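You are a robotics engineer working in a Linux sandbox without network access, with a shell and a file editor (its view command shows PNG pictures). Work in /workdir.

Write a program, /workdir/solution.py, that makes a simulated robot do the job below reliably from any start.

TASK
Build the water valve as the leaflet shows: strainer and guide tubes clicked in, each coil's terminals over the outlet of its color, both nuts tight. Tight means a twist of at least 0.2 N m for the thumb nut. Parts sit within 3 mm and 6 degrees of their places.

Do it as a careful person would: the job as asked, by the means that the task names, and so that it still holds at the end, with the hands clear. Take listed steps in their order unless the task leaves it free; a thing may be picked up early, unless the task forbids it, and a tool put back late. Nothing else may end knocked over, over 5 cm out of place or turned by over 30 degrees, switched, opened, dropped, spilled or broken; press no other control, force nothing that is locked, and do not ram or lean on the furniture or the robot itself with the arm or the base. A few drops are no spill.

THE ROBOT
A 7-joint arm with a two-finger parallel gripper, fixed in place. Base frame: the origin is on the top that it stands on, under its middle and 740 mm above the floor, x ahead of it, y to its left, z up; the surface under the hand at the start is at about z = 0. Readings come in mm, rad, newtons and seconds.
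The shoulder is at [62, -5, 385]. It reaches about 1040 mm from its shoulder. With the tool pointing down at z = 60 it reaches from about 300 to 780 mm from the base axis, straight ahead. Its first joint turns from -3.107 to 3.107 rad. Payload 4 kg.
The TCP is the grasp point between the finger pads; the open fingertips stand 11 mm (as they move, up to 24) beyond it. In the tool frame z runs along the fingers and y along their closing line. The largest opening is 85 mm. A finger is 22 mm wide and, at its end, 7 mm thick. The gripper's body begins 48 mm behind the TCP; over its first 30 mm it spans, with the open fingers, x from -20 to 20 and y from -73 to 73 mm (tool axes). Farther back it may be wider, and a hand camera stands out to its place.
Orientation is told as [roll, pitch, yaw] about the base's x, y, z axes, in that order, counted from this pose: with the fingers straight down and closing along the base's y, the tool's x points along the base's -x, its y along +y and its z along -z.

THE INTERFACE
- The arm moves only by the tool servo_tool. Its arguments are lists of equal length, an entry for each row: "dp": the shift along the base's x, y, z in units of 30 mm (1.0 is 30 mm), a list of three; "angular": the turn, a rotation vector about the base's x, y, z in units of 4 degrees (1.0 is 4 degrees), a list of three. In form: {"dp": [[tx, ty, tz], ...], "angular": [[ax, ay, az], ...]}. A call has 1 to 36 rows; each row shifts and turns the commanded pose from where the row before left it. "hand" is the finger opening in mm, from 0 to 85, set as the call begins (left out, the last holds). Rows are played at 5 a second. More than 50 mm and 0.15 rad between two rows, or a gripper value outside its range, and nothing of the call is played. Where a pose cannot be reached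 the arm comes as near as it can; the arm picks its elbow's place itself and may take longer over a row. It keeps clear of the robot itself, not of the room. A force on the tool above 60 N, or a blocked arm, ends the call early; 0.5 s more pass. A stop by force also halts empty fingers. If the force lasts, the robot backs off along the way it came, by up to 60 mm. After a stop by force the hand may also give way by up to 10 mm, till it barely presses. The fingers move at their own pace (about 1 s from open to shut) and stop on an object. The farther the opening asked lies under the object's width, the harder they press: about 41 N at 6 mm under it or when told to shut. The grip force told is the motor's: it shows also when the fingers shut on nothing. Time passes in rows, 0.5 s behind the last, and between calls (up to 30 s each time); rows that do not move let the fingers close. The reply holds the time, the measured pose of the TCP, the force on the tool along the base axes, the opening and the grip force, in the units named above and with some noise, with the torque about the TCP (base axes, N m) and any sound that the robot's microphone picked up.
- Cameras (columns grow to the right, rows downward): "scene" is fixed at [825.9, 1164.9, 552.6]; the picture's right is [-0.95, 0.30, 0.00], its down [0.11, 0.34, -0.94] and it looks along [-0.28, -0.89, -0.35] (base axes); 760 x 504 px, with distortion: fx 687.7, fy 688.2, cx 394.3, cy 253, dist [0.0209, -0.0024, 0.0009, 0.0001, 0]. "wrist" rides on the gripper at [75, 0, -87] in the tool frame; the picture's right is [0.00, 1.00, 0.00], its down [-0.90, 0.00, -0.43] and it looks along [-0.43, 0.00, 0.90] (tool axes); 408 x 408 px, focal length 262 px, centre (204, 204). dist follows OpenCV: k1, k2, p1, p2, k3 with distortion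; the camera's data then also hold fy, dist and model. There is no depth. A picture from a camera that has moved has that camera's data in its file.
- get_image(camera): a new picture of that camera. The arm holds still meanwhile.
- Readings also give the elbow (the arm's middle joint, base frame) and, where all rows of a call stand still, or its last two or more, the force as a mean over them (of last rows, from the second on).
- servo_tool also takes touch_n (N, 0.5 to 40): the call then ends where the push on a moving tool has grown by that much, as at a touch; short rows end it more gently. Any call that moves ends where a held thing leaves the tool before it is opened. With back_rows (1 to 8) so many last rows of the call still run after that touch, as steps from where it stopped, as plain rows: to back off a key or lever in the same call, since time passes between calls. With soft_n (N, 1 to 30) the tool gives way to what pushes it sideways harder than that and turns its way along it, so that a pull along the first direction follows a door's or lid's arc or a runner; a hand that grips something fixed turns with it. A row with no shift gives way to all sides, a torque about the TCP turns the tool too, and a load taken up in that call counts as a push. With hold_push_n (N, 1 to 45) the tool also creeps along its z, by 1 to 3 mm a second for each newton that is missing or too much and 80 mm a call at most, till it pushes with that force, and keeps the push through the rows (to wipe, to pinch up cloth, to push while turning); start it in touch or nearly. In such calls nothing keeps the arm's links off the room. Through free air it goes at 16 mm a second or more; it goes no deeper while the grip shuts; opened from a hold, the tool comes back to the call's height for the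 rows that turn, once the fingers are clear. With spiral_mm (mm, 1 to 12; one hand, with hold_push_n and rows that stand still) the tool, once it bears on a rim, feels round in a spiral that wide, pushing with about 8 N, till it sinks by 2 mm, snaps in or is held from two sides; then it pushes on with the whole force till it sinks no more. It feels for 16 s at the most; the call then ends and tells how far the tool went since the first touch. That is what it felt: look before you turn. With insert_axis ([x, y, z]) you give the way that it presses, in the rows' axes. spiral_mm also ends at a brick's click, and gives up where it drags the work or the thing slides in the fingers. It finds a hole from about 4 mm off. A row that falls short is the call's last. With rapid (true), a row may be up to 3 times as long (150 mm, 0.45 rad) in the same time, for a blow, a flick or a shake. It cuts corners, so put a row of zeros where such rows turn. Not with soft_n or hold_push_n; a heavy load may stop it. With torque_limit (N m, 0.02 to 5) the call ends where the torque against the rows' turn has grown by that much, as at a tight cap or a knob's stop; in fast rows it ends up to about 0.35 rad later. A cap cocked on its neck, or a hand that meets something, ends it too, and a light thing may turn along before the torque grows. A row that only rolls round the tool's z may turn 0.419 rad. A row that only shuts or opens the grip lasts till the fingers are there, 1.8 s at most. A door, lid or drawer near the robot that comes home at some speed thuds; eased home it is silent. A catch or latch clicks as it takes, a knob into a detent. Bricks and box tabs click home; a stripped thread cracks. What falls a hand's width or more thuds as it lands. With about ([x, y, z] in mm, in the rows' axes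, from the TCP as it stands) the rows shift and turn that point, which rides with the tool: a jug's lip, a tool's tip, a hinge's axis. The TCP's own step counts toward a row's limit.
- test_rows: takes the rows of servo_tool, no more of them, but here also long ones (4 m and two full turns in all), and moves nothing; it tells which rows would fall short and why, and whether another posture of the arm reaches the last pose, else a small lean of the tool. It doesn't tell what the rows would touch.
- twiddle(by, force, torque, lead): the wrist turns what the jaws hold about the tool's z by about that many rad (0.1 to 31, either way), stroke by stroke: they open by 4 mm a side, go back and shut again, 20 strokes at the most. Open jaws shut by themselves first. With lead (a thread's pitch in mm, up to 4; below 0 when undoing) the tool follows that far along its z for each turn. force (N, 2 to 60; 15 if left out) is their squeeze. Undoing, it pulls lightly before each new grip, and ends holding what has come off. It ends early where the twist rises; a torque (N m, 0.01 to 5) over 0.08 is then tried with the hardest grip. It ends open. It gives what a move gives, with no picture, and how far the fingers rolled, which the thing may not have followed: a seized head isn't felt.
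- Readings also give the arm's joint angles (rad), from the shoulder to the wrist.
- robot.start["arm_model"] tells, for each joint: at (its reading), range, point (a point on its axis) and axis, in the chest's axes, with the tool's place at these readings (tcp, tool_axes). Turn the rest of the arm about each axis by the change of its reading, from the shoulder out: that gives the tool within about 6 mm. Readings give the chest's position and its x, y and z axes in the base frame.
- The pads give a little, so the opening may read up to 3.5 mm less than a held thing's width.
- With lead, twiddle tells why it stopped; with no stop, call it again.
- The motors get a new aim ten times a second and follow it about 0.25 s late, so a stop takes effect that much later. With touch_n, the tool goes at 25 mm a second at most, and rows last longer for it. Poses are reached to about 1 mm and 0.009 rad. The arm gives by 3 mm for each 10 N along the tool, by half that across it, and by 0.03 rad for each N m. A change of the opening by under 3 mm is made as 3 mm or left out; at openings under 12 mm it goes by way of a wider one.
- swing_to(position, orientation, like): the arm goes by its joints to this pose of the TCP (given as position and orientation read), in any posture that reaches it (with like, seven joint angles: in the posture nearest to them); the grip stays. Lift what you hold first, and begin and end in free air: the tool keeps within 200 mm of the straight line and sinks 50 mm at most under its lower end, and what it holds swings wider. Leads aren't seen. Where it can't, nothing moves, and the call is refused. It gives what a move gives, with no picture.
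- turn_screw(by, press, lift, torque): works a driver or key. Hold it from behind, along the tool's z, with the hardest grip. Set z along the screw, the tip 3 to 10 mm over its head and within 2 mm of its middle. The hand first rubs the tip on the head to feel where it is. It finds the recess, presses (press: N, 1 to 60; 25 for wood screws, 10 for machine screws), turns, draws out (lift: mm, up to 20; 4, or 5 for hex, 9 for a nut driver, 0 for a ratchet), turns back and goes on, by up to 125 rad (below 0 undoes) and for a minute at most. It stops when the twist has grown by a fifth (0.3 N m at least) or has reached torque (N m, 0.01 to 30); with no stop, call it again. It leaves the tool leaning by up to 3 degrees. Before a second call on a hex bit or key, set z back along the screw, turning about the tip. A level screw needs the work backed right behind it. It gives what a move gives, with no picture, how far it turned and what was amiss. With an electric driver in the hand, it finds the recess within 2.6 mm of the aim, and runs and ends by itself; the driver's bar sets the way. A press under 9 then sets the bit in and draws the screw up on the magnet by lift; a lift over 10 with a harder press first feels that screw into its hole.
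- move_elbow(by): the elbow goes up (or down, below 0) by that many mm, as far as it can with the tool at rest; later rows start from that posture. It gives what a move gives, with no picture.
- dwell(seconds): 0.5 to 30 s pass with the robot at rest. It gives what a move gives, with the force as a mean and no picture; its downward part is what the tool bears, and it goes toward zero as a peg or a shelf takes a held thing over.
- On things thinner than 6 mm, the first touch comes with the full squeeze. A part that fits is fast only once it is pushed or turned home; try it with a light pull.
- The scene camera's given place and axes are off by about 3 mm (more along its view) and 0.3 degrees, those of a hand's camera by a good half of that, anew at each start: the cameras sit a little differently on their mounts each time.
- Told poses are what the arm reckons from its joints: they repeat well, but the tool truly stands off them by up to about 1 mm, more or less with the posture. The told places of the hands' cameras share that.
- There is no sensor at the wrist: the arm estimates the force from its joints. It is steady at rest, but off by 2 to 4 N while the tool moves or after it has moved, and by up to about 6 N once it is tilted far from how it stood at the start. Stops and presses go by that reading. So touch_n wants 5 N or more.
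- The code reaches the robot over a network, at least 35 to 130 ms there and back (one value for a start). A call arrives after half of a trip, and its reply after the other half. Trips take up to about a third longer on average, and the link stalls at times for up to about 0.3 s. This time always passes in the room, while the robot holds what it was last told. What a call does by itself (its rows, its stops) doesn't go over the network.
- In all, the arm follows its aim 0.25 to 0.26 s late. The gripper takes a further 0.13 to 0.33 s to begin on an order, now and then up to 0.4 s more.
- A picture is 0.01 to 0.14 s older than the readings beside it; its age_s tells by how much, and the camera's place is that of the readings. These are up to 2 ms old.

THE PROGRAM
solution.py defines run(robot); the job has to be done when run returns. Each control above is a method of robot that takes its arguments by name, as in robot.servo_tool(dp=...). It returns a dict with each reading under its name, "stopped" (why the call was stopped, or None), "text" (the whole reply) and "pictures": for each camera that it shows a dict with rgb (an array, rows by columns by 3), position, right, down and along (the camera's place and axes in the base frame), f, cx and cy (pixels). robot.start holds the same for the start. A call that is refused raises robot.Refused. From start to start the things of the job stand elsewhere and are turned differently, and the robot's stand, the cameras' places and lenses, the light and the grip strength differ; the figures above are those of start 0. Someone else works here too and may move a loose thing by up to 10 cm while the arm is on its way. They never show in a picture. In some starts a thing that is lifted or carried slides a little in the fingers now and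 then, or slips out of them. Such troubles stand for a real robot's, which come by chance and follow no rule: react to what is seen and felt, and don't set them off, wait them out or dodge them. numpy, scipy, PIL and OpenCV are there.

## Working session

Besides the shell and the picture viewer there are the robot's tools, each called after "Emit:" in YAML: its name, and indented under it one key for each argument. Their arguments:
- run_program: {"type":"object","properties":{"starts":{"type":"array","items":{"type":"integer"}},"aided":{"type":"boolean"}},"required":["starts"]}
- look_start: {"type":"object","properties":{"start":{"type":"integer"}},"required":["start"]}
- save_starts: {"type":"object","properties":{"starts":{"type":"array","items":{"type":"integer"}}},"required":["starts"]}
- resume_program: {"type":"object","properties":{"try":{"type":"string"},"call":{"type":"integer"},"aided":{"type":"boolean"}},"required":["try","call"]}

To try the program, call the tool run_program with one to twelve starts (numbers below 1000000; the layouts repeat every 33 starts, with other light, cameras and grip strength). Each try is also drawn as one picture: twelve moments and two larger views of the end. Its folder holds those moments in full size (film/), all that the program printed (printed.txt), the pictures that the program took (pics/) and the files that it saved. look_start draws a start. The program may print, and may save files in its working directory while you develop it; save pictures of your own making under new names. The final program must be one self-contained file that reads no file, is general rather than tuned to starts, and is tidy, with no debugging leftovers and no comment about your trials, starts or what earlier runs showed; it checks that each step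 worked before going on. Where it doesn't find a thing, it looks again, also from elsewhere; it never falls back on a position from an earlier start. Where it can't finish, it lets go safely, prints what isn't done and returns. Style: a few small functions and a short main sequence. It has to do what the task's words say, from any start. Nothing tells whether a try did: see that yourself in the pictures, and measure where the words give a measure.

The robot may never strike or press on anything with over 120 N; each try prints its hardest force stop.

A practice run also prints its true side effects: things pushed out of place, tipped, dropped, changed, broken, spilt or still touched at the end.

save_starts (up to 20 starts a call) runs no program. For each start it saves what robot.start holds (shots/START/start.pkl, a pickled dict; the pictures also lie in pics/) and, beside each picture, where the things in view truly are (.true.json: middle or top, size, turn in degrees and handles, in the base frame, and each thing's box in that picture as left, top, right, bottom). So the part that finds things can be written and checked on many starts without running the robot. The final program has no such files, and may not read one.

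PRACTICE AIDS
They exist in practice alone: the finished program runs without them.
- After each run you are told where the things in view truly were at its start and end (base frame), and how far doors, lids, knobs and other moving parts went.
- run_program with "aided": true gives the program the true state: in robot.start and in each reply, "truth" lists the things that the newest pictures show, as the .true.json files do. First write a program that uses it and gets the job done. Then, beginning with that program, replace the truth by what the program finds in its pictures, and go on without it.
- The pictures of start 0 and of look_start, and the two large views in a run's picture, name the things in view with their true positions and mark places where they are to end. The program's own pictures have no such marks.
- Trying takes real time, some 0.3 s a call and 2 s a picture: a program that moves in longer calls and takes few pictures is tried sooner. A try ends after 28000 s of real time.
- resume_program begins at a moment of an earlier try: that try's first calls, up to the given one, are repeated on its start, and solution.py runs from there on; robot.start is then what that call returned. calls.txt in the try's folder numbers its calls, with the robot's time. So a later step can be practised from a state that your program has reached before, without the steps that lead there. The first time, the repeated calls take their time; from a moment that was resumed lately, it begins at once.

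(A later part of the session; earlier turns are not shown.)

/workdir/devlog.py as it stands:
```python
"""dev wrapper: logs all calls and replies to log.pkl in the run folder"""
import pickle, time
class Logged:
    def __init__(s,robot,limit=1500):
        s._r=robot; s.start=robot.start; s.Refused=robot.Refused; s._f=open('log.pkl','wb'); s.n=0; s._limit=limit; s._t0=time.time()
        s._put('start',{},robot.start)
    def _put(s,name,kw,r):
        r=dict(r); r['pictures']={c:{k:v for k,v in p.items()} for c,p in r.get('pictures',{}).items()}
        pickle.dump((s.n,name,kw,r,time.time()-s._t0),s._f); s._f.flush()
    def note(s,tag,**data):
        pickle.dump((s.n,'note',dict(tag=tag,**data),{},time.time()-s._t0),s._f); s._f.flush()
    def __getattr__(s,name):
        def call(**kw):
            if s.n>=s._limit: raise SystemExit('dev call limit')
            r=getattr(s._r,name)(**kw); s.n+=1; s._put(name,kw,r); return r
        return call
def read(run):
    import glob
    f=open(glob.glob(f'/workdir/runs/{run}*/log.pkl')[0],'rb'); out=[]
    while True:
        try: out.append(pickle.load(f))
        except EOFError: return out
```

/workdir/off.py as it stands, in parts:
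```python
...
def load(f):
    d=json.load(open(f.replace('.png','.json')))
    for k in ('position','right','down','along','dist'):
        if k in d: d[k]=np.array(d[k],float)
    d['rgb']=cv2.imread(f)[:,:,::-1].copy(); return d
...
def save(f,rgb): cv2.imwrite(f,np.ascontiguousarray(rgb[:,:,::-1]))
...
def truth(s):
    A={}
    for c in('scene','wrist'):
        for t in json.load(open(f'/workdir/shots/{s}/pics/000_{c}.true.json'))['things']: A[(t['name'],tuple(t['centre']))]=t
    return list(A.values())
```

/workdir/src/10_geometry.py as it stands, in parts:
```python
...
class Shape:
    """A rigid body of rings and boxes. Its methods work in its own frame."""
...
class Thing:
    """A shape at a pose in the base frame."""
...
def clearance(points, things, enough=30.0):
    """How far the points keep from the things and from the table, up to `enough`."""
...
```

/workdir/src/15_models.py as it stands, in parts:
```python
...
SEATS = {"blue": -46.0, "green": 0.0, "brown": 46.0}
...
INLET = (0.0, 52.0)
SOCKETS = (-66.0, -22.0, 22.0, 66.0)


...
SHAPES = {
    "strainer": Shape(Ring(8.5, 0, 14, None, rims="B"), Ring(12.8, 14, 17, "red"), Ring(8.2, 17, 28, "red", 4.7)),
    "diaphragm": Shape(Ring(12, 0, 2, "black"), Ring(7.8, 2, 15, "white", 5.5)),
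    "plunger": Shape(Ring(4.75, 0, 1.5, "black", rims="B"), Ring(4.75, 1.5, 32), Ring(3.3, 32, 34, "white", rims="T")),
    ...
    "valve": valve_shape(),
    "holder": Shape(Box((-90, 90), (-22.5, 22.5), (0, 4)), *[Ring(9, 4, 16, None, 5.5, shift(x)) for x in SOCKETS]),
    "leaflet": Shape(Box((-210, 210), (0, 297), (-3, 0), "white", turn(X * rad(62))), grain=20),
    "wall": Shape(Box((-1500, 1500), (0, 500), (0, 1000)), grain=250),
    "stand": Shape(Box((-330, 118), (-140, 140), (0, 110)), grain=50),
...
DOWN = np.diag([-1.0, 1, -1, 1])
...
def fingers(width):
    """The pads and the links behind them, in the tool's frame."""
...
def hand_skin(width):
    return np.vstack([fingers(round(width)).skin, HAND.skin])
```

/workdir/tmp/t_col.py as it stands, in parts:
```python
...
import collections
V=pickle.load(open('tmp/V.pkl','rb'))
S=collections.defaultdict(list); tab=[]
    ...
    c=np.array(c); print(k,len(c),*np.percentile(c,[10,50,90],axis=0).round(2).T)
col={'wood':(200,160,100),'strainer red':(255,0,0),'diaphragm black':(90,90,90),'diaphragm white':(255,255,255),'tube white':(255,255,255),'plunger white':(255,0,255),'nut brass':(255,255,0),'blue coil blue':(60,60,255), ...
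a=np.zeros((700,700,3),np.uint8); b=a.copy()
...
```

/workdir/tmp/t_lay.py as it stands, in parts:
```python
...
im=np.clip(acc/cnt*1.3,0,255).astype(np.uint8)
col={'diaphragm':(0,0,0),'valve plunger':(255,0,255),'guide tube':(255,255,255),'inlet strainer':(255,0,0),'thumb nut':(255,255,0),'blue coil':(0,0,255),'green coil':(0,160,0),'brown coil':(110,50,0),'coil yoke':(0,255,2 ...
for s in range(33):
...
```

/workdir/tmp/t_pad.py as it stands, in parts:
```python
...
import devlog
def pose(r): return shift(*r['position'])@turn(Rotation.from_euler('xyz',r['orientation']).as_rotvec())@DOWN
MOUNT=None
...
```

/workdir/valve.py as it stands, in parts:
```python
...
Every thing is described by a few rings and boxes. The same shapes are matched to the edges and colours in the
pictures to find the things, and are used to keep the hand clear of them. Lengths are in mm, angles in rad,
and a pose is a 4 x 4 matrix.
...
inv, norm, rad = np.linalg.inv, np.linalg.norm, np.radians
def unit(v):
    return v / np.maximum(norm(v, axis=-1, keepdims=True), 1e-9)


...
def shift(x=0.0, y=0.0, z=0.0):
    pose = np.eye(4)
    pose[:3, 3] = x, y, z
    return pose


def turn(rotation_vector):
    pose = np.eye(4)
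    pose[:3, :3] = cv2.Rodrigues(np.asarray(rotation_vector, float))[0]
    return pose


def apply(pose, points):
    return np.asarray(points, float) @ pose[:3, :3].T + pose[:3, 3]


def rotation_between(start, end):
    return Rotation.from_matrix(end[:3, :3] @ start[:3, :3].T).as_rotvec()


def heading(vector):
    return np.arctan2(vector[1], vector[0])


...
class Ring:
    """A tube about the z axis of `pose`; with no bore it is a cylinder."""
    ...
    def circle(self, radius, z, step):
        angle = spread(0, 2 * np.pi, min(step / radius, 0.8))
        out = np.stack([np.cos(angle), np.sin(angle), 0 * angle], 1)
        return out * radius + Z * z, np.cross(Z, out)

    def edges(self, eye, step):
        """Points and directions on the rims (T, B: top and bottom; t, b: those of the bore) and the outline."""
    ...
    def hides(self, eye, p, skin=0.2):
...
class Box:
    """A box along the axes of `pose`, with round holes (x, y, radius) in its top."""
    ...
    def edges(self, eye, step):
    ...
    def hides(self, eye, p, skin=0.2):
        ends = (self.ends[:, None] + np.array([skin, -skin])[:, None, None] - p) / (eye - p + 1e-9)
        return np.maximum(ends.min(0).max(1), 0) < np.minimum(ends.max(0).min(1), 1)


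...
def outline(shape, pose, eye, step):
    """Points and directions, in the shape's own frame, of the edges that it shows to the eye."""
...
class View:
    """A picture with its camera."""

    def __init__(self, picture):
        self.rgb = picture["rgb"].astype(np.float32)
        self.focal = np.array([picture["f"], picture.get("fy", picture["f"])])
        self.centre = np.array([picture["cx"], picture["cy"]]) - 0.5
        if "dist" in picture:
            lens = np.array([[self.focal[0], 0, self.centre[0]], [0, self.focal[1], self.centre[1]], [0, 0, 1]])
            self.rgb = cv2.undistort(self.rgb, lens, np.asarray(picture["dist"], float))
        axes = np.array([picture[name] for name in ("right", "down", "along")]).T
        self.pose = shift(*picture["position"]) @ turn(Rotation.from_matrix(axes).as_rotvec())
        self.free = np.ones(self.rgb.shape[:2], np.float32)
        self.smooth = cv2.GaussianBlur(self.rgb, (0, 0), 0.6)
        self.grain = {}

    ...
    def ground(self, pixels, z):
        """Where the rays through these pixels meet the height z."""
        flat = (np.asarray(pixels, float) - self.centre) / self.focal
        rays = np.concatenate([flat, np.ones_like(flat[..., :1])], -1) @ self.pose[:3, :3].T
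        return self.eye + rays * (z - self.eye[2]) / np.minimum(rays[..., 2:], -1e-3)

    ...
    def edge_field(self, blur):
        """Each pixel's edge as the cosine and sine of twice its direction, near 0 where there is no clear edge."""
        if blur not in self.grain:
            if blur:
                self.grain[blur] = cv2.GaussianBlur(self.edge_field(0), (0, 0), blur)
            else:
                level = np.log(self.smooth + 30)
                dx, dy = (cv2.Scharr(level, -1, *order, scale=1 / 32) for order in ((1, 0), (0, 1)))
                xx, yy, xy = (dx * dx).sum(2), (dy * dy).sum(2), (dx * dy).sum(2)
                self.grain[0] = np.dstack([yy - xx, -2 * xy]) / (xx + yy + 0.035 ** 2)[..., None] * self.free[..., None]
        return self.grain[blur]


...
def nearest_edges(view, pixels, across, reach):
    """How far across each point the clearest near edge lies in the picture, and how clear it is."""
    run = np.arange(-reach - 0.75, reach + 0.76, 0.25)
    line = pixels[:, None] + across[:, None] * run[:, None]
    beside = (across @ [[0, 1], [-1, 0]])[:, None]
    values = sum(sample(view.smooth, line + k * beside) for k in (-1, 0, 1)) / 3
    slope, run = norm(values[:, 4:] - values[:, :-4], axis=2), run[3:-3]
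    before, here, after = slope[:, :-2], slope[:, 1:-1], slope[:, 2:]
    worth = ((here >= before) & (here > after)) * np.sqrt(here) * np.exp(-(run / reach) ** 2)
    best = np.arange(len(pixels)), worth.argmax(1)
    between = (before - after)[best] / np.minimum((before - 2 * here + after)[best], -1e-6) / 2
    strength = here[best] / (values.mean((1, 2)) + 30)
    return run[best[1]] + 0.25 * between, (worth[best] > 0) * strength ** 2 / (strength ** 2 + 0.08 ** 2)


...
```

View /workdir/tmp/a.png

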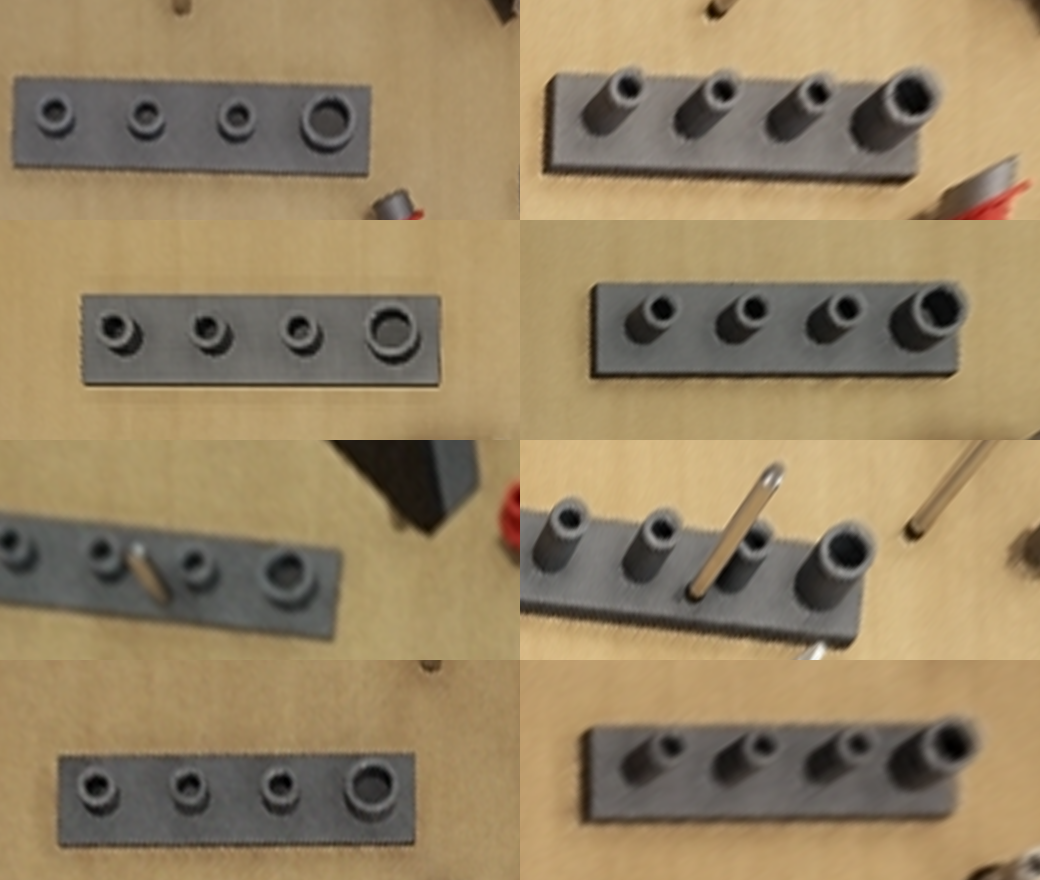

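```bash
cd /workdir; python - <<'E'
s=open('src/15_models.py').read()
s=s.replace('SOCKETS = (-66.0, -22.0, 22.0, 66.0)\n','')
s=s.replace('''Shape(Box((-90, 90), (-22.5, 22.5), (0, 4)), *[Ring(9, 4, 16, None, 5.5, shift(x)) for x in SOCKETS]),''','''Shape(Box((-90, 90), (-22.5, 22.5), (0, 4.5)), Ring(13, 4.5, 16, None, 9.5, shift(67.5)),
                    *[Ring(9, 4.5, 16, None, 5.5, shift(x)) for x in (-67.5, -22.5, 22.5)]),''')
open('src/15_models.py','w').write(s)
E
cat > src/20_vision.py <<'E'


# ---------------------------------------------------------------- pictures

class Camera:
    """A pinhole camera; `free` is 1 where the hand is not in the way."""

    def __init__(self, picture):
        self.focal = np.array([picture["f"], picture.get("fy", picture["f"])])
        self.centre = np.array([picture["cx"], picture["cy"]]) - 0.5
        axes = np.array([picture[name] for name in ("right", "down", "along")]).T
        self.pose = shift(*picture["position"]) @ turn(Rotation.from_matrix(axes).as_rotvec())
        self.free = np.ones(picture["rgb"].shape[:2], np.float32)

    @property
    def eye(self):
        return self.pose[:3, 3]

    def at(self, pose):
        moved = copy.copy(self)
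        moved.pose = pose
        return moved

    def project(self, points):
        local = (points - self.eye) @ self.pose[:3, :3]
        return local[..., :2] / np.maximum(local[..., 2:], 1) * self.focal + self.centre

    def ground(self, pixels, z):
        """Where the rays through these pixels meet the height z."""
        flat = (np.asarray(pixels, float) - self.centre) / self.focal
        rays = np.concatenate([flat, np.ones_like(flat[..., :1])], -1) @ self.pose[:3, :3].T
        return self.eye + rays * (z - self.eye[2]) / np.minimum(rays[..., 2:], -1e-3)

    def pixel_size(self, point):
        return norm(point - self.eye, axis=-1) / self.focal[0]

    def mask(self, shape, pose, border=2):
        for piece in shape.pieces:
            corners = apply(pose @ piece.pose, np.vstack([edge[0] for edge in piece.edges(0 * Z, 3)]))
            corners = corners[(corners - self.eye) @ self.pose[:3, 2] > 15]
            if len(corners):
                hull = cv2.convexHull(self.project(corners).round().astype(np.int32))
                cv2.fillConvexPoly(self.free, hull, 0)
                cv2.polylines(self.free, [hull], True, 0, 2 * border)

    def sees(self, points, others=()):
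        seen = sample(self.free, self.project(points)) > 0.9
        for other in others:
            if seen.any():
                seen[seen] = ~other.hides(self.eye, points[seen])
        return seen


class View(Camera):
    """A picture with its camera."""

    def __init__(self, picture):
        super().__init__(picture)
        self.rgb = picture["rgb"].astype(np.float32)
        if "dist" in picture:
            lens = np.array([[self.focal[0], 0, self.centre[0]], [0, self.focal[1], self.centre[1]], [0, 0, 1]])
            self.rgb = cv2.undistort(self.rgb, lens, np.asarray(picture["dist"], float))
        self.smooth = cv2.GaussianBlur(self.rgb, (0, 0), 0.6)
        self.fields = {}

    def edge_field(self, blur):
        """Each pixel's edge as the cosine and sine of twice its direction, near 0 where there is no clear edge."""
        if blur not in self.fields:
            if blur:
                self.fields[blur] = cv2.GaussianBlur(self.edge_field(0), (0, 0), blur)
            else:
                level = np.log(self.smooth + 30)
                dx, dy = (cv2.Scharr(level, -1, *order, scale=1 / 32) for order in ((1, 0), (0, 1)))
                xx, yy, xy = (dx * dx).sum(2), (dy * dy).sum(2), (dx * dy).sum(2)
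                self.fields[0] = np.dstack([yy - xx, -2 * xy]) * (self.free / (xx + yy + 0.035 ** 2))[..., None]
        return self.fields[blur]


def sample(image, pixels):
    if not pixels.size:
        return np.zeros(pixels.shape[:-1] + image.shape[2:])
    grid = np.asarray(pixels, np.float32).reshape(-1, pixels.shape[-2], 2)
    return cv2.remap(image, grid, None, cv2.INTER_LINEAR).reshape(pixels.shape[:-1] + image.shape[2:])


def blobs(mask, least=3):
    _, _, stats, centres = cv2.connectedComponentsWithStats(mask.astype(np.uint8))
    return centres[1:][stats[1:, cv2.CC_STAT_AREA] >= least]


def seen_edges(thing, view, others, spacing):
    """The thing's edge points (own frame) that nothing hides, their directions in the picture, and their share."""
    step = spacing * view.pixel_size(thing.middle)
    points, directions = thing.shape.outline(apply(inv(thing.pose), view.eye), step)
    placed = apply(thing.pose, points)
    along = view.project(apply(thing.pose, points + 0.01 * directions)) - view.project(placed)
    seen = view.sees(placed, others)
    return points[seen], unit(along[seen]), seen.mean()


def edge_scores(thing, view, others=(), shifts=np.zeros((1, 3)), blur=0, spacing=2.0):
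    """How well the thing's edges lie on the picture's, for each shift of its pose, and the share of them seen."""
    points, along, share = seen_edges(thing, view, others, spacing)
    if len(points) < 6:
        return np.zeros(len(shifts)), 0.0
    field = sample(view.edge_field(blur), view.project(apply(thing.pose, points) + shifts[:, None]))
    doubled = np.stack([along[:, 0] ** 2 - along[:, 1] ** 2, 2 * along[:, 0] * along[:, 1]], 1)
    return (field * doubled).sum(2).mean(1), share


def square(reach, step):
    run = np.arange(-round(reach / step), round(reach / step) + 1) * step
    return np.array([(x, y, 0.0) for x in run for y in run])


def nearest_edges(view, pixels, across, reach):
    """How far across each point the clearest near edge lies in the picture, and how clear it is."""
    run = np.arange(-reach - 0.75, reach + 0.76, 0.25)
    line = pixels[:, None] + across[:, None] * run[:, None]
    beside = (across @ [[0, 1], [-1, 0]])[:, None]
    values = sum(sample(view.smooth, line + k * beside) for k in (-1, 0, 1)) / 3
    slope, run = norm(values[:, 4:] - values[:, :-4], axis=2), run[3:-3]
    before, here, after = slope[:, :-2], slope[:, 1:-1], slope[:, 2:]
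    worth = ((here >= before) & (here > after)) * np.sqrt(here) * np.exp(-(run / reach) ** 2)
    best = np.arange(len(pixels)), worth.argmax(1)
    between = (before - after)[best] / np.minimum((before - 2 * here + after)[best], -1e-6) / 2
    strength = here[best] / (values.mean((1, 2)) + 30)
    return run[best[1]] + 0.25 * between, (worth[best] > 0) * strength ** 2 / (strength ** 2 + 0.08 ** 2)


def slack(x=0.0, y=0.0, z=0.0, roll=0.0, pitch=0.0, yaw=0.0):
    """The ways in which a pose may be off, and by how much: one shift and turn to a row. Angles are in degrees."""
    rows = np.diag([x, y, z, rad(roll), rad(pitch), rad(yaw)])
    return rows[rows.any(1)]


def refine(thing, views, play, others=(), reaches=(3, 2, 1.5, 1.5), mount=slack(), spacing=2.0):
    """Moves a thing, within its `play`, till its edges lie on the pictures'.

    The camera may be off on its `mount`, too. Returns the thing and the camera's true pose in its told frame.
    """
    def moved(amounts):
        own, camera = amounts[:len(play)] @ play, amounts[len(play):] @ mount
        pose = shift(*thing.middle + own[:3]) @ turn(own[3:]) @ shift(*-thing.middle) @ thing.pose
        return Thing(thing.kind, pose), shift(*camera[:3]) @ turn(camera[3:])

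    amounts = np.zeros(len(play) + len(mount))
    for reach in reaches:
        (now, offset), rows = moved(amounts), []
        nudged = [moved(amounts + step) for step in 0.01 * np.eye(len(amounts))]
        for view in views:
            camera = view.at(view.pose @ offset)
            points, along, _ = seen_edges(now, camera, others, spacing)
            if len(points) >= 6:
                across, pixels = along @ [[0, 1], [-1, 0]], camera.project(apply(now.pose, points))
                slopes = [((view.at(view.pose @ nudge).project(apply(other.pose, points)) - pixels) * across).sum(1)
                          for other, nudge in nudged]
                rows.append(np.column_stack([*nearest_edges(view, pixels, across, reach), np.transpose(slopes) / 0.01]))
        if not rows:
            break
        table, step = np.vstack(rows), 0 * amounts
        gaps, clear, slopes = table[:, 0], table[:, 1], table[:, 2:]
        for _ in range(8):
            weighted = slopes.T * clear / (1 + ((gaps - slopes @ step) * 2.5 / reach) ** 2) ** 2
            step = np.linalg.solve(weighted @ slopes + np.eye(len(amounts)), weighted @ gaps - amounts)
        amounts += step
    return moved(amounts)
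E
cat > src/30_arm.py <<'E'


# ---------------------------------------------------------------- the arm

class Trouble(Exception):
    """A step that did not work."""


def line(start, goal, step=40.0):
    """Poses along a straight line, one row apart."""
    way, rotation = goal[:3, 3] - start[:3, 3], rotation_between(start, goal)
    count = int(max(norm(way) / step, norm(rotation) / 0.13)) + 1
    return [shift(*start[:3, 3] + way * t) @ turn(rotation * t) @ shift(*-start[:3, 3]) @ start
            for t in np.arange(1, count + 1) / count]


class Joints:
    """Foretells what the arm's joints do when the tool follows a path."""

    def __init__(self, start):
        model, chest = start["arm_model"], np.array(start["chest position"])
        self.points, self.axes = model["point"] + chest, unit(np.array(model["axis"]))
        self.zero, self.limits = np.array(model["at"]), np.array(model["range"])
        self.tool = shift(*model["tcp"] + chest) @ turn(Rotation.from_matrix(model["tool_axes"]).inv().as_rotvec())
        self.pivot = shift(*self.points[0, :2])
        self.shoulder = np.append(self.points[0, :2], self.points[1, 2])
        self.wrist = apply(inv(self.tool), self.points[5])

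    def forward(self, angles):
        """The tool's pose, and a point and the axis of each joint."""
        pose, points, axes = np.eye(4), [], []
        for point, axis, angle in zip(self.points, self.axes, angles - self.zero):
            points.append(pose[:3, :3] @ point + pose[:3, 3])
            axes.append(pose[:3, :3] @ axis)
            hinge = turn(axis * angle)
            hinge[:3, 3] = point - hinge[:3, :3] @ point
            pose = pose @ hinge
        return pose @ self.tool, np.array(points), np.array(axes)

    def within_reach(self, pose):
        return 258 < norm(apply(pose, self.wrist) - self.shoulder) < 724

    def follow(self, angles, path, things=()):
        """The angles at the end of the path; None if a joint comes to its stop or the forearm near a thing."""
        room = np.minimum(0.06, np.abs(self.limits - angles[:, None]).min(1) - 0.005)
        for goal in path:
            for _ in range(2):
                pose, points, axes = self.forward(angles)
                slopes = np.hstack([np.cross(axes, pose[:3, 3] - points) / 300, axes])
                error = np.append((goal[:3, 3] - pose[:3, 3]) / 300, rotation_between(pose, goal))
                angles = angles + slopes @ np.linalg.solve(slopes.T @ slopes + 1e-4 * np.eye(6), error)
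            stopped = (angles < self.limits[:, 0] + room) | (angles > self.limits[:, 1] - room)
            if norm(error) > 0.03 or stopped.any() or clearance(np.linspace(*points[[3, 5]], 9), things, 70) < 65:
                return None
        return angles

    def polar(self, pose):
        """A tool pose as radius, bearing, height, lean (two numbers) and spin about the first joint's axis."""
        pose = inv(self.pivot) @ pose
        local = turn(-Z * heading(pose[:3, 3])) @ pose
        lean = unit(np.cross(-Z, local[:3, 2])) * np.arccos(np.clip(-local[2, 2], -1, 1))
        return np.array([local[0, 3], heading(pose[:3, 3]), pose[2, 3], *lean[:2], heading((turn(-lean) @ local)[:3, 0])])

    def from_polar(self, radius, bearing, height, lean_x, lean_y, spin):
        return (self.pivot @ turn(Z * bearing) @ shift(radius, 0, height) @ turn([lean_x, lean_y, 0])
                @ turn(Z * (spin + np.pi)) @ DOWN)

    def sweep(self, start, goal, turns):
        """Poses that go round the base from start to goal, one row apart, with so many extra turns of the wrist."""
        first = self.polar(start)
        change = self.polar(goal) - first + np.eye(6)[5] * 2 * np.pi * turns
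        count = 1
        while True:
            path = [self.from_polar(*first + change * t) for t in np.arange(1, count + 1) / count]
            longest = max(abs(change[5]) / count / 3, *(max(norm(b[:3, 3] - a[:3, 3]) / 47, norm(rotation_between(a, b)) / 0.143)
                                                        for a, b in zip([start] + path, path)))
            if longest <= 1:
                return path
            count = max(count + 1, int(count * longest))


class Arm:
    """The robot with its latest readings."""

    def __init__(self, robot):
        self.robot, self.reading, self.joints = robot, robot.start, Joints(robot.start)
        self.offset = np.eye(4)
        self.heard = ""

    @property
    def pose(self):
        rotation = Rotation.from_euler("xyz", self.reading["orientation"]).as_rotvec()
        return shift(*self.reading["position"]) @ turn(rotation) @ DOWN

    @property
    def width(self):
        return self.reading["width"]

    @property
    def angles(self):
        return np.array(self.reading["joint angles"])

    def call(self, control, **arguments):
        self.reading = getattr(self.robot, control)(**arguments)
        self.heard += self.reading["text"]
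        return self.reading["stopped"]

    def play(self, path, **options):
        """Moves through the poses, one to a row. Returns why it was stopped, or None."""
        steps = list(zip([self.pose] + path, path))
        for first in range(0, len(steps), 36):
            rows = steps[first:first + 36]
            stopped = self.call("servo_tool", dp=[((b[:3, 3] - a[:3, 3]) / 30).tolist() for a, b in rows],
                                angular=[(rotation_between(a, b) / rad(4)).tolist() for a, b in rows], **options)
            if stopped:
                return stopped
        return None

    def set_fingers(self, width):
        self.play([self.pose], hand=float(width))

    def view(self, picture=None):
        view = View(picture or self.robot.get_image(camera="wrist")["pictures"]["wrist"])
        view.pose = view.pose @ self.offset
        view.mask(fingers(round(self.width)), self.pose)
        return view

    def plan(self, start, angles, goal, skin, things):
        """A clear path up, round and down to the goal, and the joint angles there; None if there is none."""
        spin = self.joints.polar(goal)[5] - self.joints.polar(start)[5]
        for height in (0, 140, 200, 270, 350):
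            high_start, high_goal = (shift(z=max(0, height - pose[2, 3])) @ pose for pose in (start, goal))
            ends = [clearance(apply(pose, skin), things) for pose in (high_start, high_goal)]
            if min(ends) < 12 and height < 350:
                continue
            rise = line(start, high_start) if height > start[2, 3] else []
            sink = line(high_goal, goal) if height > goal[2, 3] else []
            for turns in sorted((-1, 0, 1), key=lambda k: abs(spin + 2 * np.pi * k)):
                if abs(angles[6] + spin + 2 * np.pi * turns) > 4.2:
                    continue
                across = self.joints.sweep(high_start, high_goal, turns)
                if all(clearance(apply(pose, skin), things) > min(25, min(ends) - 1) for pose in across):
                    end = self.joints.follow(angles, rise + across + sink, things)
                    if end is not None and all(clearance(apply(pose, skin), things) > 0 for pose in rise + sink):
                        return rise + across + sink, end
        return None
E
cat build.sh; ./build.sh; cat > offv.py <<'E'
from valve import *
import off,pickle
KIND={'diaphragm':'diaphragm','valve plunger':'plunger','guide tube':'tube','inlet strainer':'strainer','thumb nut':'nut','blue coil':'blue coil','green coil':'green coil','brown coil':'brown coil','coil yoke':'yoke'}
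np.set_printoptions(suppress=True,linewidth=170,precision=2)
def true_thing(t):
    k=KIND[t['name']]
    return Thing(k,shift(*t['centre'])@turn(Z*rad(t['yaw']))@turn(X*rad(t['tilt']))@shift(0,3.6 if 'coil' in k else 0,-t['size'][2]/2))
def start(s): return pickle.load(open(f'/workdir/shots/{s}/start.pkl','rb'))
def trues(s): return [true_thing(t) for t in off.truth(s%33) if t['name'] in KIND]
def overlay(view,things,zoom=2,step=2,gamma=.75,labels=None,colour=(255,0,255),mask=False):
    im=cv2.resize(view.rgb,None,fx=zoom,fy=zoom,interpolation=cv2.INTER_CUBIC); im=(255*np.clip(im/255,0,1)**gamma).astype(np.uint8)
    if mask:
        m=cv2.resize(view.free,None,fx=zoom,fy=zoom,interpolation=cv2.INTER_NEAREST); im[cv2.morphologyEx(m,cv2.MORPH_GRADIENT,np.ones((2,2)))>0]=(0,255,0)
    for i,t in enumerate(things):
        P,_=t.shape.outline(apply(inv(t.pose),view.eye),step*view.pixel_size(t.middle)); uv=(view.project(apply(t.pose,P))+.5)*zoom-.5
        for q in uv[(abs(uv)<5000).all(1)]: cv2.circle(im,(int(round(q[0])),int(round(q[1]))),0 if zoom<3 else 1,colour,-1)
        if labels and len(uv) and (abs(uv)<5000).all(): cv2.putText(im,labels[i],(int(uv[:,0].max()),int(uv[:,1].min())),0,.4,(0,255,255))
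    return im
def pose_of(r): return shift(*r['position'])@turn(Rotation.from_euler('xyz',r['orientation']).as_rotvec())@DOWN
E
cat > tmp/t_leaf.py <<'E'
from offv import *
import time
V=pickle.load(open('tmp/V.pkl','rb')); ims=[]
for s in range(33):
    t0=time.time(); v=View(start(s)['pictures']['scene']); out=[]
    for kind,at,reach,yaws in (('leaflet',(0,190),60,range(-12,13,2)),('holder',(-270,40),110,range(-30,31,3))):
        best=[]
        sh=square(reach,4)
        for yaw in yaws:
            th=Thing(kind,V[s]@shift(*at)@turn(Z*rad(yaw)))
            sc,share=edge_scores(th,v,shifts=sh,blur=1.2,spacing=4); best.append((sc.max(),Thing(kind,shift(*sh[sc.argmax()])@th.pose)))
        c,th=max(best,key=lambda b:b[0]); th,_=refine(th,[v],slack(10,10,0,yaw=5))
        L=inv(V[s])@th.pose; out.append(th)
        print(s,kind,'%.2f %.2f'%(c,edge_scores(th,v)[0][0]),L[:2,3].round(),np.degrees(heading(L[:,0])).round(1),end=' | ')
    print('%.1f'%(time.time()-t0))
    if s in (0,3,14,21): ims.append(overlay(v,out,zoom=1))
off.save('tmp/a.png',off.grid(ims,2))
E
python tmp/t_leaf.py
```

```text
#!/bin/bash
cd /workdir; cat src/[0-9]*.py > valve.py
0 leaflet 0.64 0.74 [  1. 197.] 0.3 | 0 holder 0.55 0.74 [-276.   38.] 0.3 | 1.0
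1 leaflet 0.65 0.75 [ 19. 203.] 0.6 | 1 holder 0.57 0.75 [-273.   39.] 0.2 | 1.2
2 leaflet 0.50 0.58 [ 26. 211.] 0.0 | 2 holder 0.63 0.77 [-282.   36.] 0.9 | 1.2
3 leaflet 0.58 0.66 [  3. 201.] 0.1 | 3 holder 0.63 0.79 [-274.   40.] 0.2 | 1.2
4 leaflet 0.46 0.54 [  4. 195.] -1.6 | 4 holder 0.61 0.80 [-275.   39.] 0.2 | 1.1
5 leaflet 0.62 0.74 [  1. 195.] 0.1 | 5 holder 0.68 0.80 [-274.   40.] -0.0 | 1.3
6 leaflet 0.64 0.63 [ 35. 204.] -1.3 | 6 holder 0.62 0.81 [-272.   39.] 0.2 | 1.3
7 leaflet 0.65 0.73 [  7. 209.] -2.0 | 7 holder 0.59 0.78 [-272.   39.] 0.1 | 1.1
8 leaflet 0.62 0.60 [ 11. 196.] -0.1 | 8 holder 0.63 0.78 [-272.   39.] 0.1 | 1.2
9 leaflet 0.65 0.80 [  6. 203.] -0.2 | 9 holder 0.57 0.76 [-273.   40.] -0.2 | 1.0
10 leaflet 0.55 0.69 [-21. 190.] 0.6 | 10 holder 0.63 0.82 [-273.   39.] 0.1 | 1.3
11 leaflet 0.74 0.86 [-26. 195.] -1.0 | 11 holder 0.56 0.72 [-264.   42.] 0.0 | 1.0
12 leaflet 0.66 0.68 [ -8. 189.] 3.3 | 12 holder 0.62 0.78 [-271.   40.] 0.1 | 1.2
13 leaflet 0.63 0.65 [-12. 216.] -4.0 | 13 holder 0.66 0.81 [-271.   40.] 0.0 | 1.3
14 leaflet 0.61 0.67 [  8. 189.] 2.9 | 14 holder 0.55 0.78 [-273.   39.] 0.3 | 1.0
15 leaflet 0.68 0.66 [ 59. 173.] -2.0 | 15 holder 0.63 0.80 [-261.   41.] -1.4 | 1.3
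16 leaflet 0.70 0.80 [  1. 197.] 0.1 | 16 holder 0.62 0.78 [-319.   26.] -6.4 | 1.3
17 leaflet 0.64 0.80 [-33. 175.] 3.4 | 17 holder 0.32 0.47 [-268.   39.] -0.2 | 0.9
18 leaflet 0.68 0.67 [-14. 188.] 2.1 | 18 holder 0.63 0.76 [-272.   38.] 0.4 | 1.1
19 leaflet 0.71 0.86 [ -8. 189.] -0.8 | 19 holder 0.45 0.63 [-299.  -77.] -2.6 | 0.9
20 leaflet 0.65 0.63 [  1. 197.] 0.0 | 20 holder 0.60 0.78 [-272.   39.] 0.1 | 1.3
21 leaflet 0.58 0.70 [ -8. 197.] -0.4 | 21 holder 0.61 0.80 [-294.   31.] -2.0 | 1.2
22 leaflet 0.64 0.73 [  9. 212.] -1.1 | 22 holder 0.70 0.79 [-269.   41.] -0.1 | 1.4
23 leaflet 0.70 0.81 [-48. 193.] -1.4 | 23 holder 0.61 0.74 [-268.   42.] -0.2 | 1.3
24 leaflet 0.75 0.86 [ -5. 195.] 2.1 | 24 holder 0.47 0.64 [-267.   39.] 0.2 | 1.0
25 leaflet 0.64 0.74 [  0. 197.] 0.3 | 25 holder 0.61 0.76 [-278.   38.] 0.4 | 1.2
26 leaflet 0.74 0.85 [ 56. 188.] -0.9 | 26 holder 0.56 0.70 [-264.   43.] -0.4 | 1.1
27 leaflet 0.71 0.87 [-71. 190.] 3.1 | 27 holder 0.39 0.51 [-267.   40.] 0.4 | 0.9
28 leaflet 0.73 0.87 [  9. 203.] -0.2 | 28 holder 0.51 0.67 [-270.   40.] 0.2 | 1.0
29 leaflet 0.52 0.56 [ 34. 197.] 1.8 | 29 holder 0.63 0.80 [-277.   39.] 0.3 | 1.3
30 leaflet 0.60 0.70 [ 74. 199.] 1.3 | 30 holder 0.60 0.77 [-272.   39.] 0.2 | 1.2
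31 leaflet 0.57 0.68 [  8. 207.] 1.7 | 31 holder 0.55 0.75 [-275.   38.] 0.4 | 1.0
32 leaflet 0.61 0.68 [-35. 192.] 1.8 | 32 holder 0.66 0.81 [-272.   40.] 0.0 | 1.4
```

View /workdir/tmp/a.png

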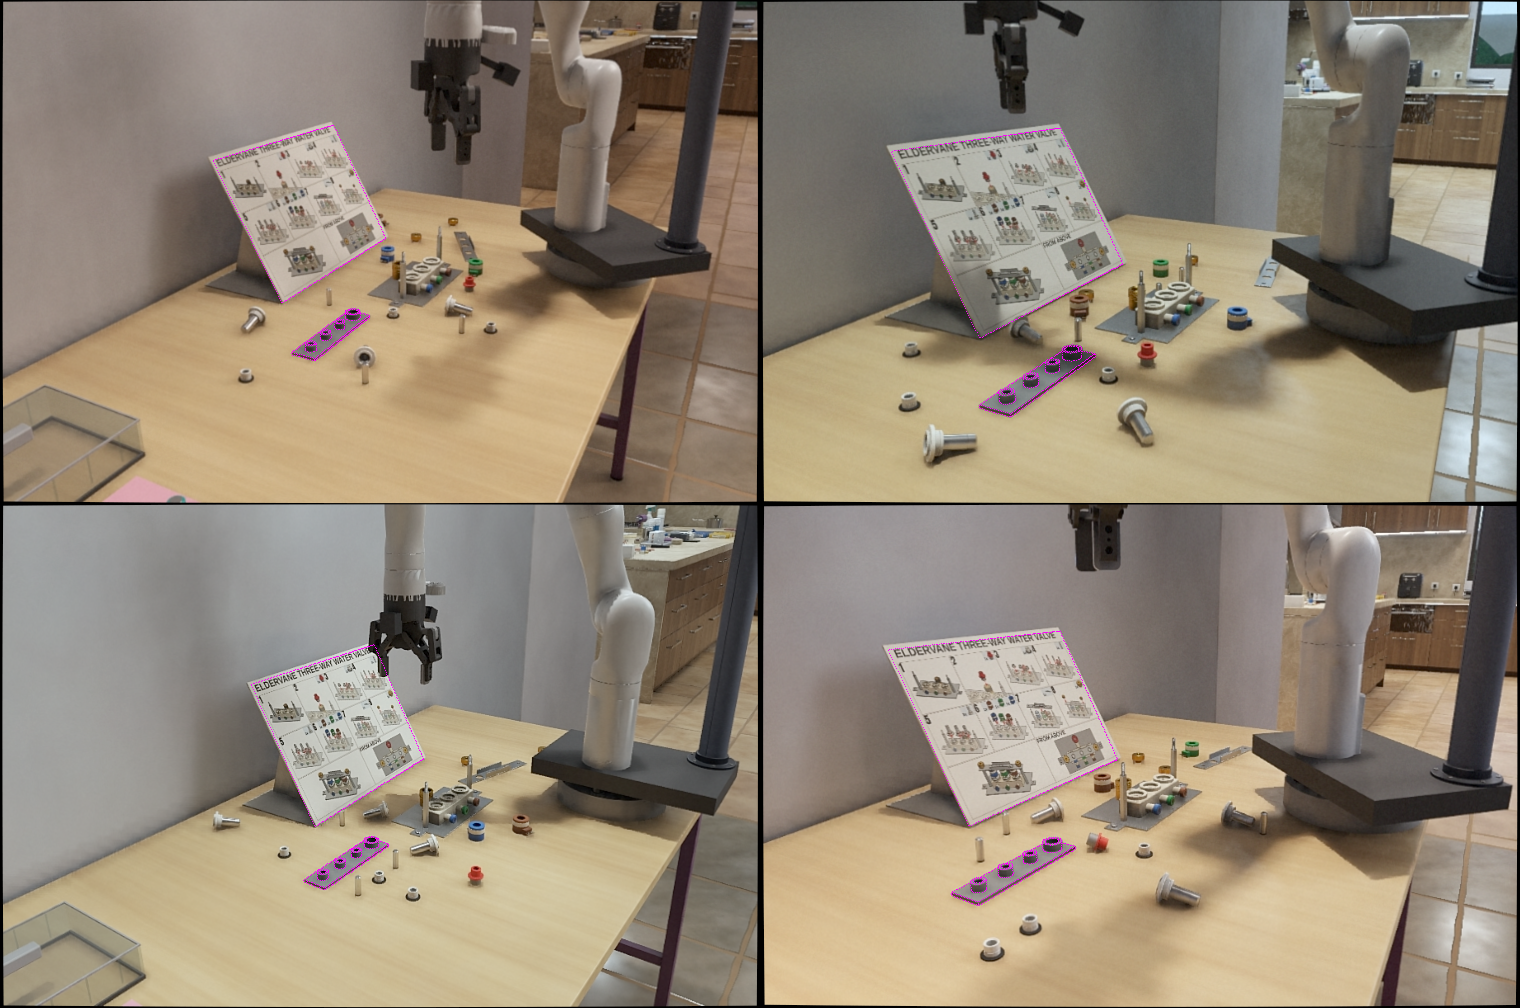

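```bash
cd /workdir; python - <<'E'
s=open('src/15_models.py').read()
s=s.replace('''Box((-210, 210), (0, 297), (-3, 0), "white", turn(X * rad(62))), grain=20),
    "wall": Shape(Box((-1500, 1500), (0, 500), (0, 1000)), grain=250),''','''Box((-210, 210), (0, 300), (-3, 0), "white", turn(X * rad(62))), grain=20),
    "prop": Shape(Box((-205, 205), (30, 195), (0, 50)), Box((-205, 205), (75, 165), (50, 135)), grain=50),
    "wall": Shape(Box((-1500, 1500), (195, 700), (0, 1000)), grain=250),''')
open('src/15_models.py','w').write(s)
E
cat > src/40_find.py <<'E'


# ---------------------------------------------------------------- finding things

def best_fit(guesses, view, shifts, play, blur=1.0, spacing=3.0, keep=5):
    """The guess that, shifted and refined, matches the picture's edges best, and its score."""
    tried = []
    for guess in guesses:
        scores, share = edge_scores(guess, view, (), shifts, blur, spacing)
        tried.append((scores.max() * share, Thing(guess.kind, shift(*shifts[scores.argmax()]) @ guess.pose)))
    tried.sort(key=lambda entry: -entry[0])
    fitted = [refine(thing, [view], play)[0] for _, thing in tried[:keep]]
    scores = [np.sqrt(share) * scores[0] for scores, share in (edge_scores(thing, view) for thing in fitted)]
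    return (fitted[np.argmax(scores)], max(scores)) if fitted else (None, 0.0)


def find_valve(view):
    """Tries the valve's body at every blue or green spot, taking that for one of its outlets."""
    red, green, blue = np.log(view.smooth + 20).transpose(2, 0, 1)
    masks = {"green": green - np.maximum(red, blue) > 0.08, "blue": (blue - red > 0.4) & (blue > green)}
    guesses = [Thing("valve", shift(*spot[:2]) @ turn(Z * yaw) @ shift(-SEATS[colour], 39))
               for colour, mask in masks.items() for spot in view.ground(blobs(mask), 17) if 150 < norm(spot[:2]) < 850
               for yaw in rad(np.arange(0, 360, 5))]
    facing = [guess for guess in guesses if guess.pose[:3, 1] @ unit(guess.pose[:3, 3]) > -0.1]
    valve, score = best_fit(facing, view, square(9, 3), slack(10, 10, yaw=5))
    return valve if score > 0.36 else None


def find_beside(valve, kind, place, view):
    """Looks for the leaflet or the holder in a wide field about a place beside the valve."""
    guesses = [Thing(kind, valve.pose @ shift(*place) @ turn(Z * yaw)) for yaw in rad(np.arange(-24, 25, 2))]
    return best_fit(guesses, view, square(160, 4), slack(10, 10, yaw=5), blur=1.2, spacing=4.0, keep=2)
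E
./build.sh
cat > solution.py <<'E'
import sys; sys.path.insert(0,'/workdir')
from valve import *
from devlog import Logged
import time
def go(arm,goal,things,**kw):
    p=arm.plan(arm.pose,arm.angles,goal,hand_skin(85),things)
    if p is None: return False
    st=arm.play(p[0]+[goal],**kw)
    print('go',len(p[0]),'t',arm.reading['time'],'err',(arm.pose[:3,3]-goal[:3,3]).round(1),'qerr',(arm.angles-p[1]).round(2),'q',arm.angles.round(2),st,'REACH' if 'out of reach' in arm.reading['text'] else '')
    return True
def run(robot):
    t0=time.time(); print('began',time.strftime('%X'))
    robot=Logged(robot,80); arm=Arm(robot)
    sc=View(robot.start['pictures']['scene'])
    valve=find_valve(sc); leaflet,s1=find_beside(valve,'leaflet',(0,195),sc); holder,s2=find_beside(valve,'holder',(-270,20),sc)
    things=[valve,leaflet,holder,Thing('prop',leaflet.pose),Thing('wall',leaflet.pose),Thing('stand',np.eye(4))]
    r,b=arm.joints.polar(valve.pose@DOWN)[:2]; views=[]
    for spin in np.array([2,0,-2])*np.sign(arm.angles[6]):
        if go(arm,arm.joints.from_polar(np.clip(r,290,700),b,155,0,0,spin),things): views.append(arm.view())
    mount=slack(2,2,2,.3,.3,.3)
    valve,off=refine(valve,views,slack(10,10,yaw=3),reaches=(8,5,3,2,1.5,1.5),mount=mount)
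    things[0]=valve; arm.offset=off
    print('offset',off[:3,3].round(2),np.degrees(rotation_between(np.eye(4),off)).round(2))
    robot.note('world',things=[(t.kind,t.pose) for t in things],offset=off)
    cells=apply(valve.pose,square(520,40)+(0,0,15)); loc=square(520,40)
    cells=cells[((loc[:,0]+15)/540)**2+((loc[:,1]-20)/370)**2<1]
    cells=cells[[clearance(c[None],things[1:2]+things[3:])>10 for c in cells]]
    def quality(cam): return cam.sees(cells,things)*np.clip((540-norm(cells-cam.eye,axis=1))/170,0,1)
    cam=views[-1]; rel=inv(arm.pose)@cam.pose@off
    seen=sum(quality(v) for v in views)
    C=[(r,b+d/r,230,0,0,s) for r in (290,400,510,620,730) for d in np.arange(-900,901,110) if abs(b+d/r)<2.2 for s in np.arange(-2.5,2.6,1)]
    P=[arm.joints.from_polar(*c) for c in C]
    ok=[norm(cells[:,:2]-p[:2,3],axis=1).min()<100 and clearance(apply(p,hand_skin(85)),things)>25 for p in P]
    C=np.array(C)[ok]; P=[p for p,k in zip(P,ok) if k]; Q=np.array([quality(cam.at(p@rel)) for p in P])
    print(len(P),'candidates',len(cells),'cells',time.time()-t0)
    for k in range(11):
        here=arm.joints.polar(arm.pose)
        cost=4+np.maximum(norm([p[:3,3]-arm.pose[:3,3] for p in P],axis=1)/230,abs(C[:,5]-here[5])/.7)
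        for i in np.argsort(-(Q@0.25**seen)/cost)[:10]:
            if go(arm,P[i],things): break
        seen+=quality(arm.view()); print('unseen',(seen<.3).sum(),(seen<1).sum(),(seen<1.5).sum())
    print('ended',time.strftime('%X'),time.time()-t0)
E
```

```text
(no output)
```

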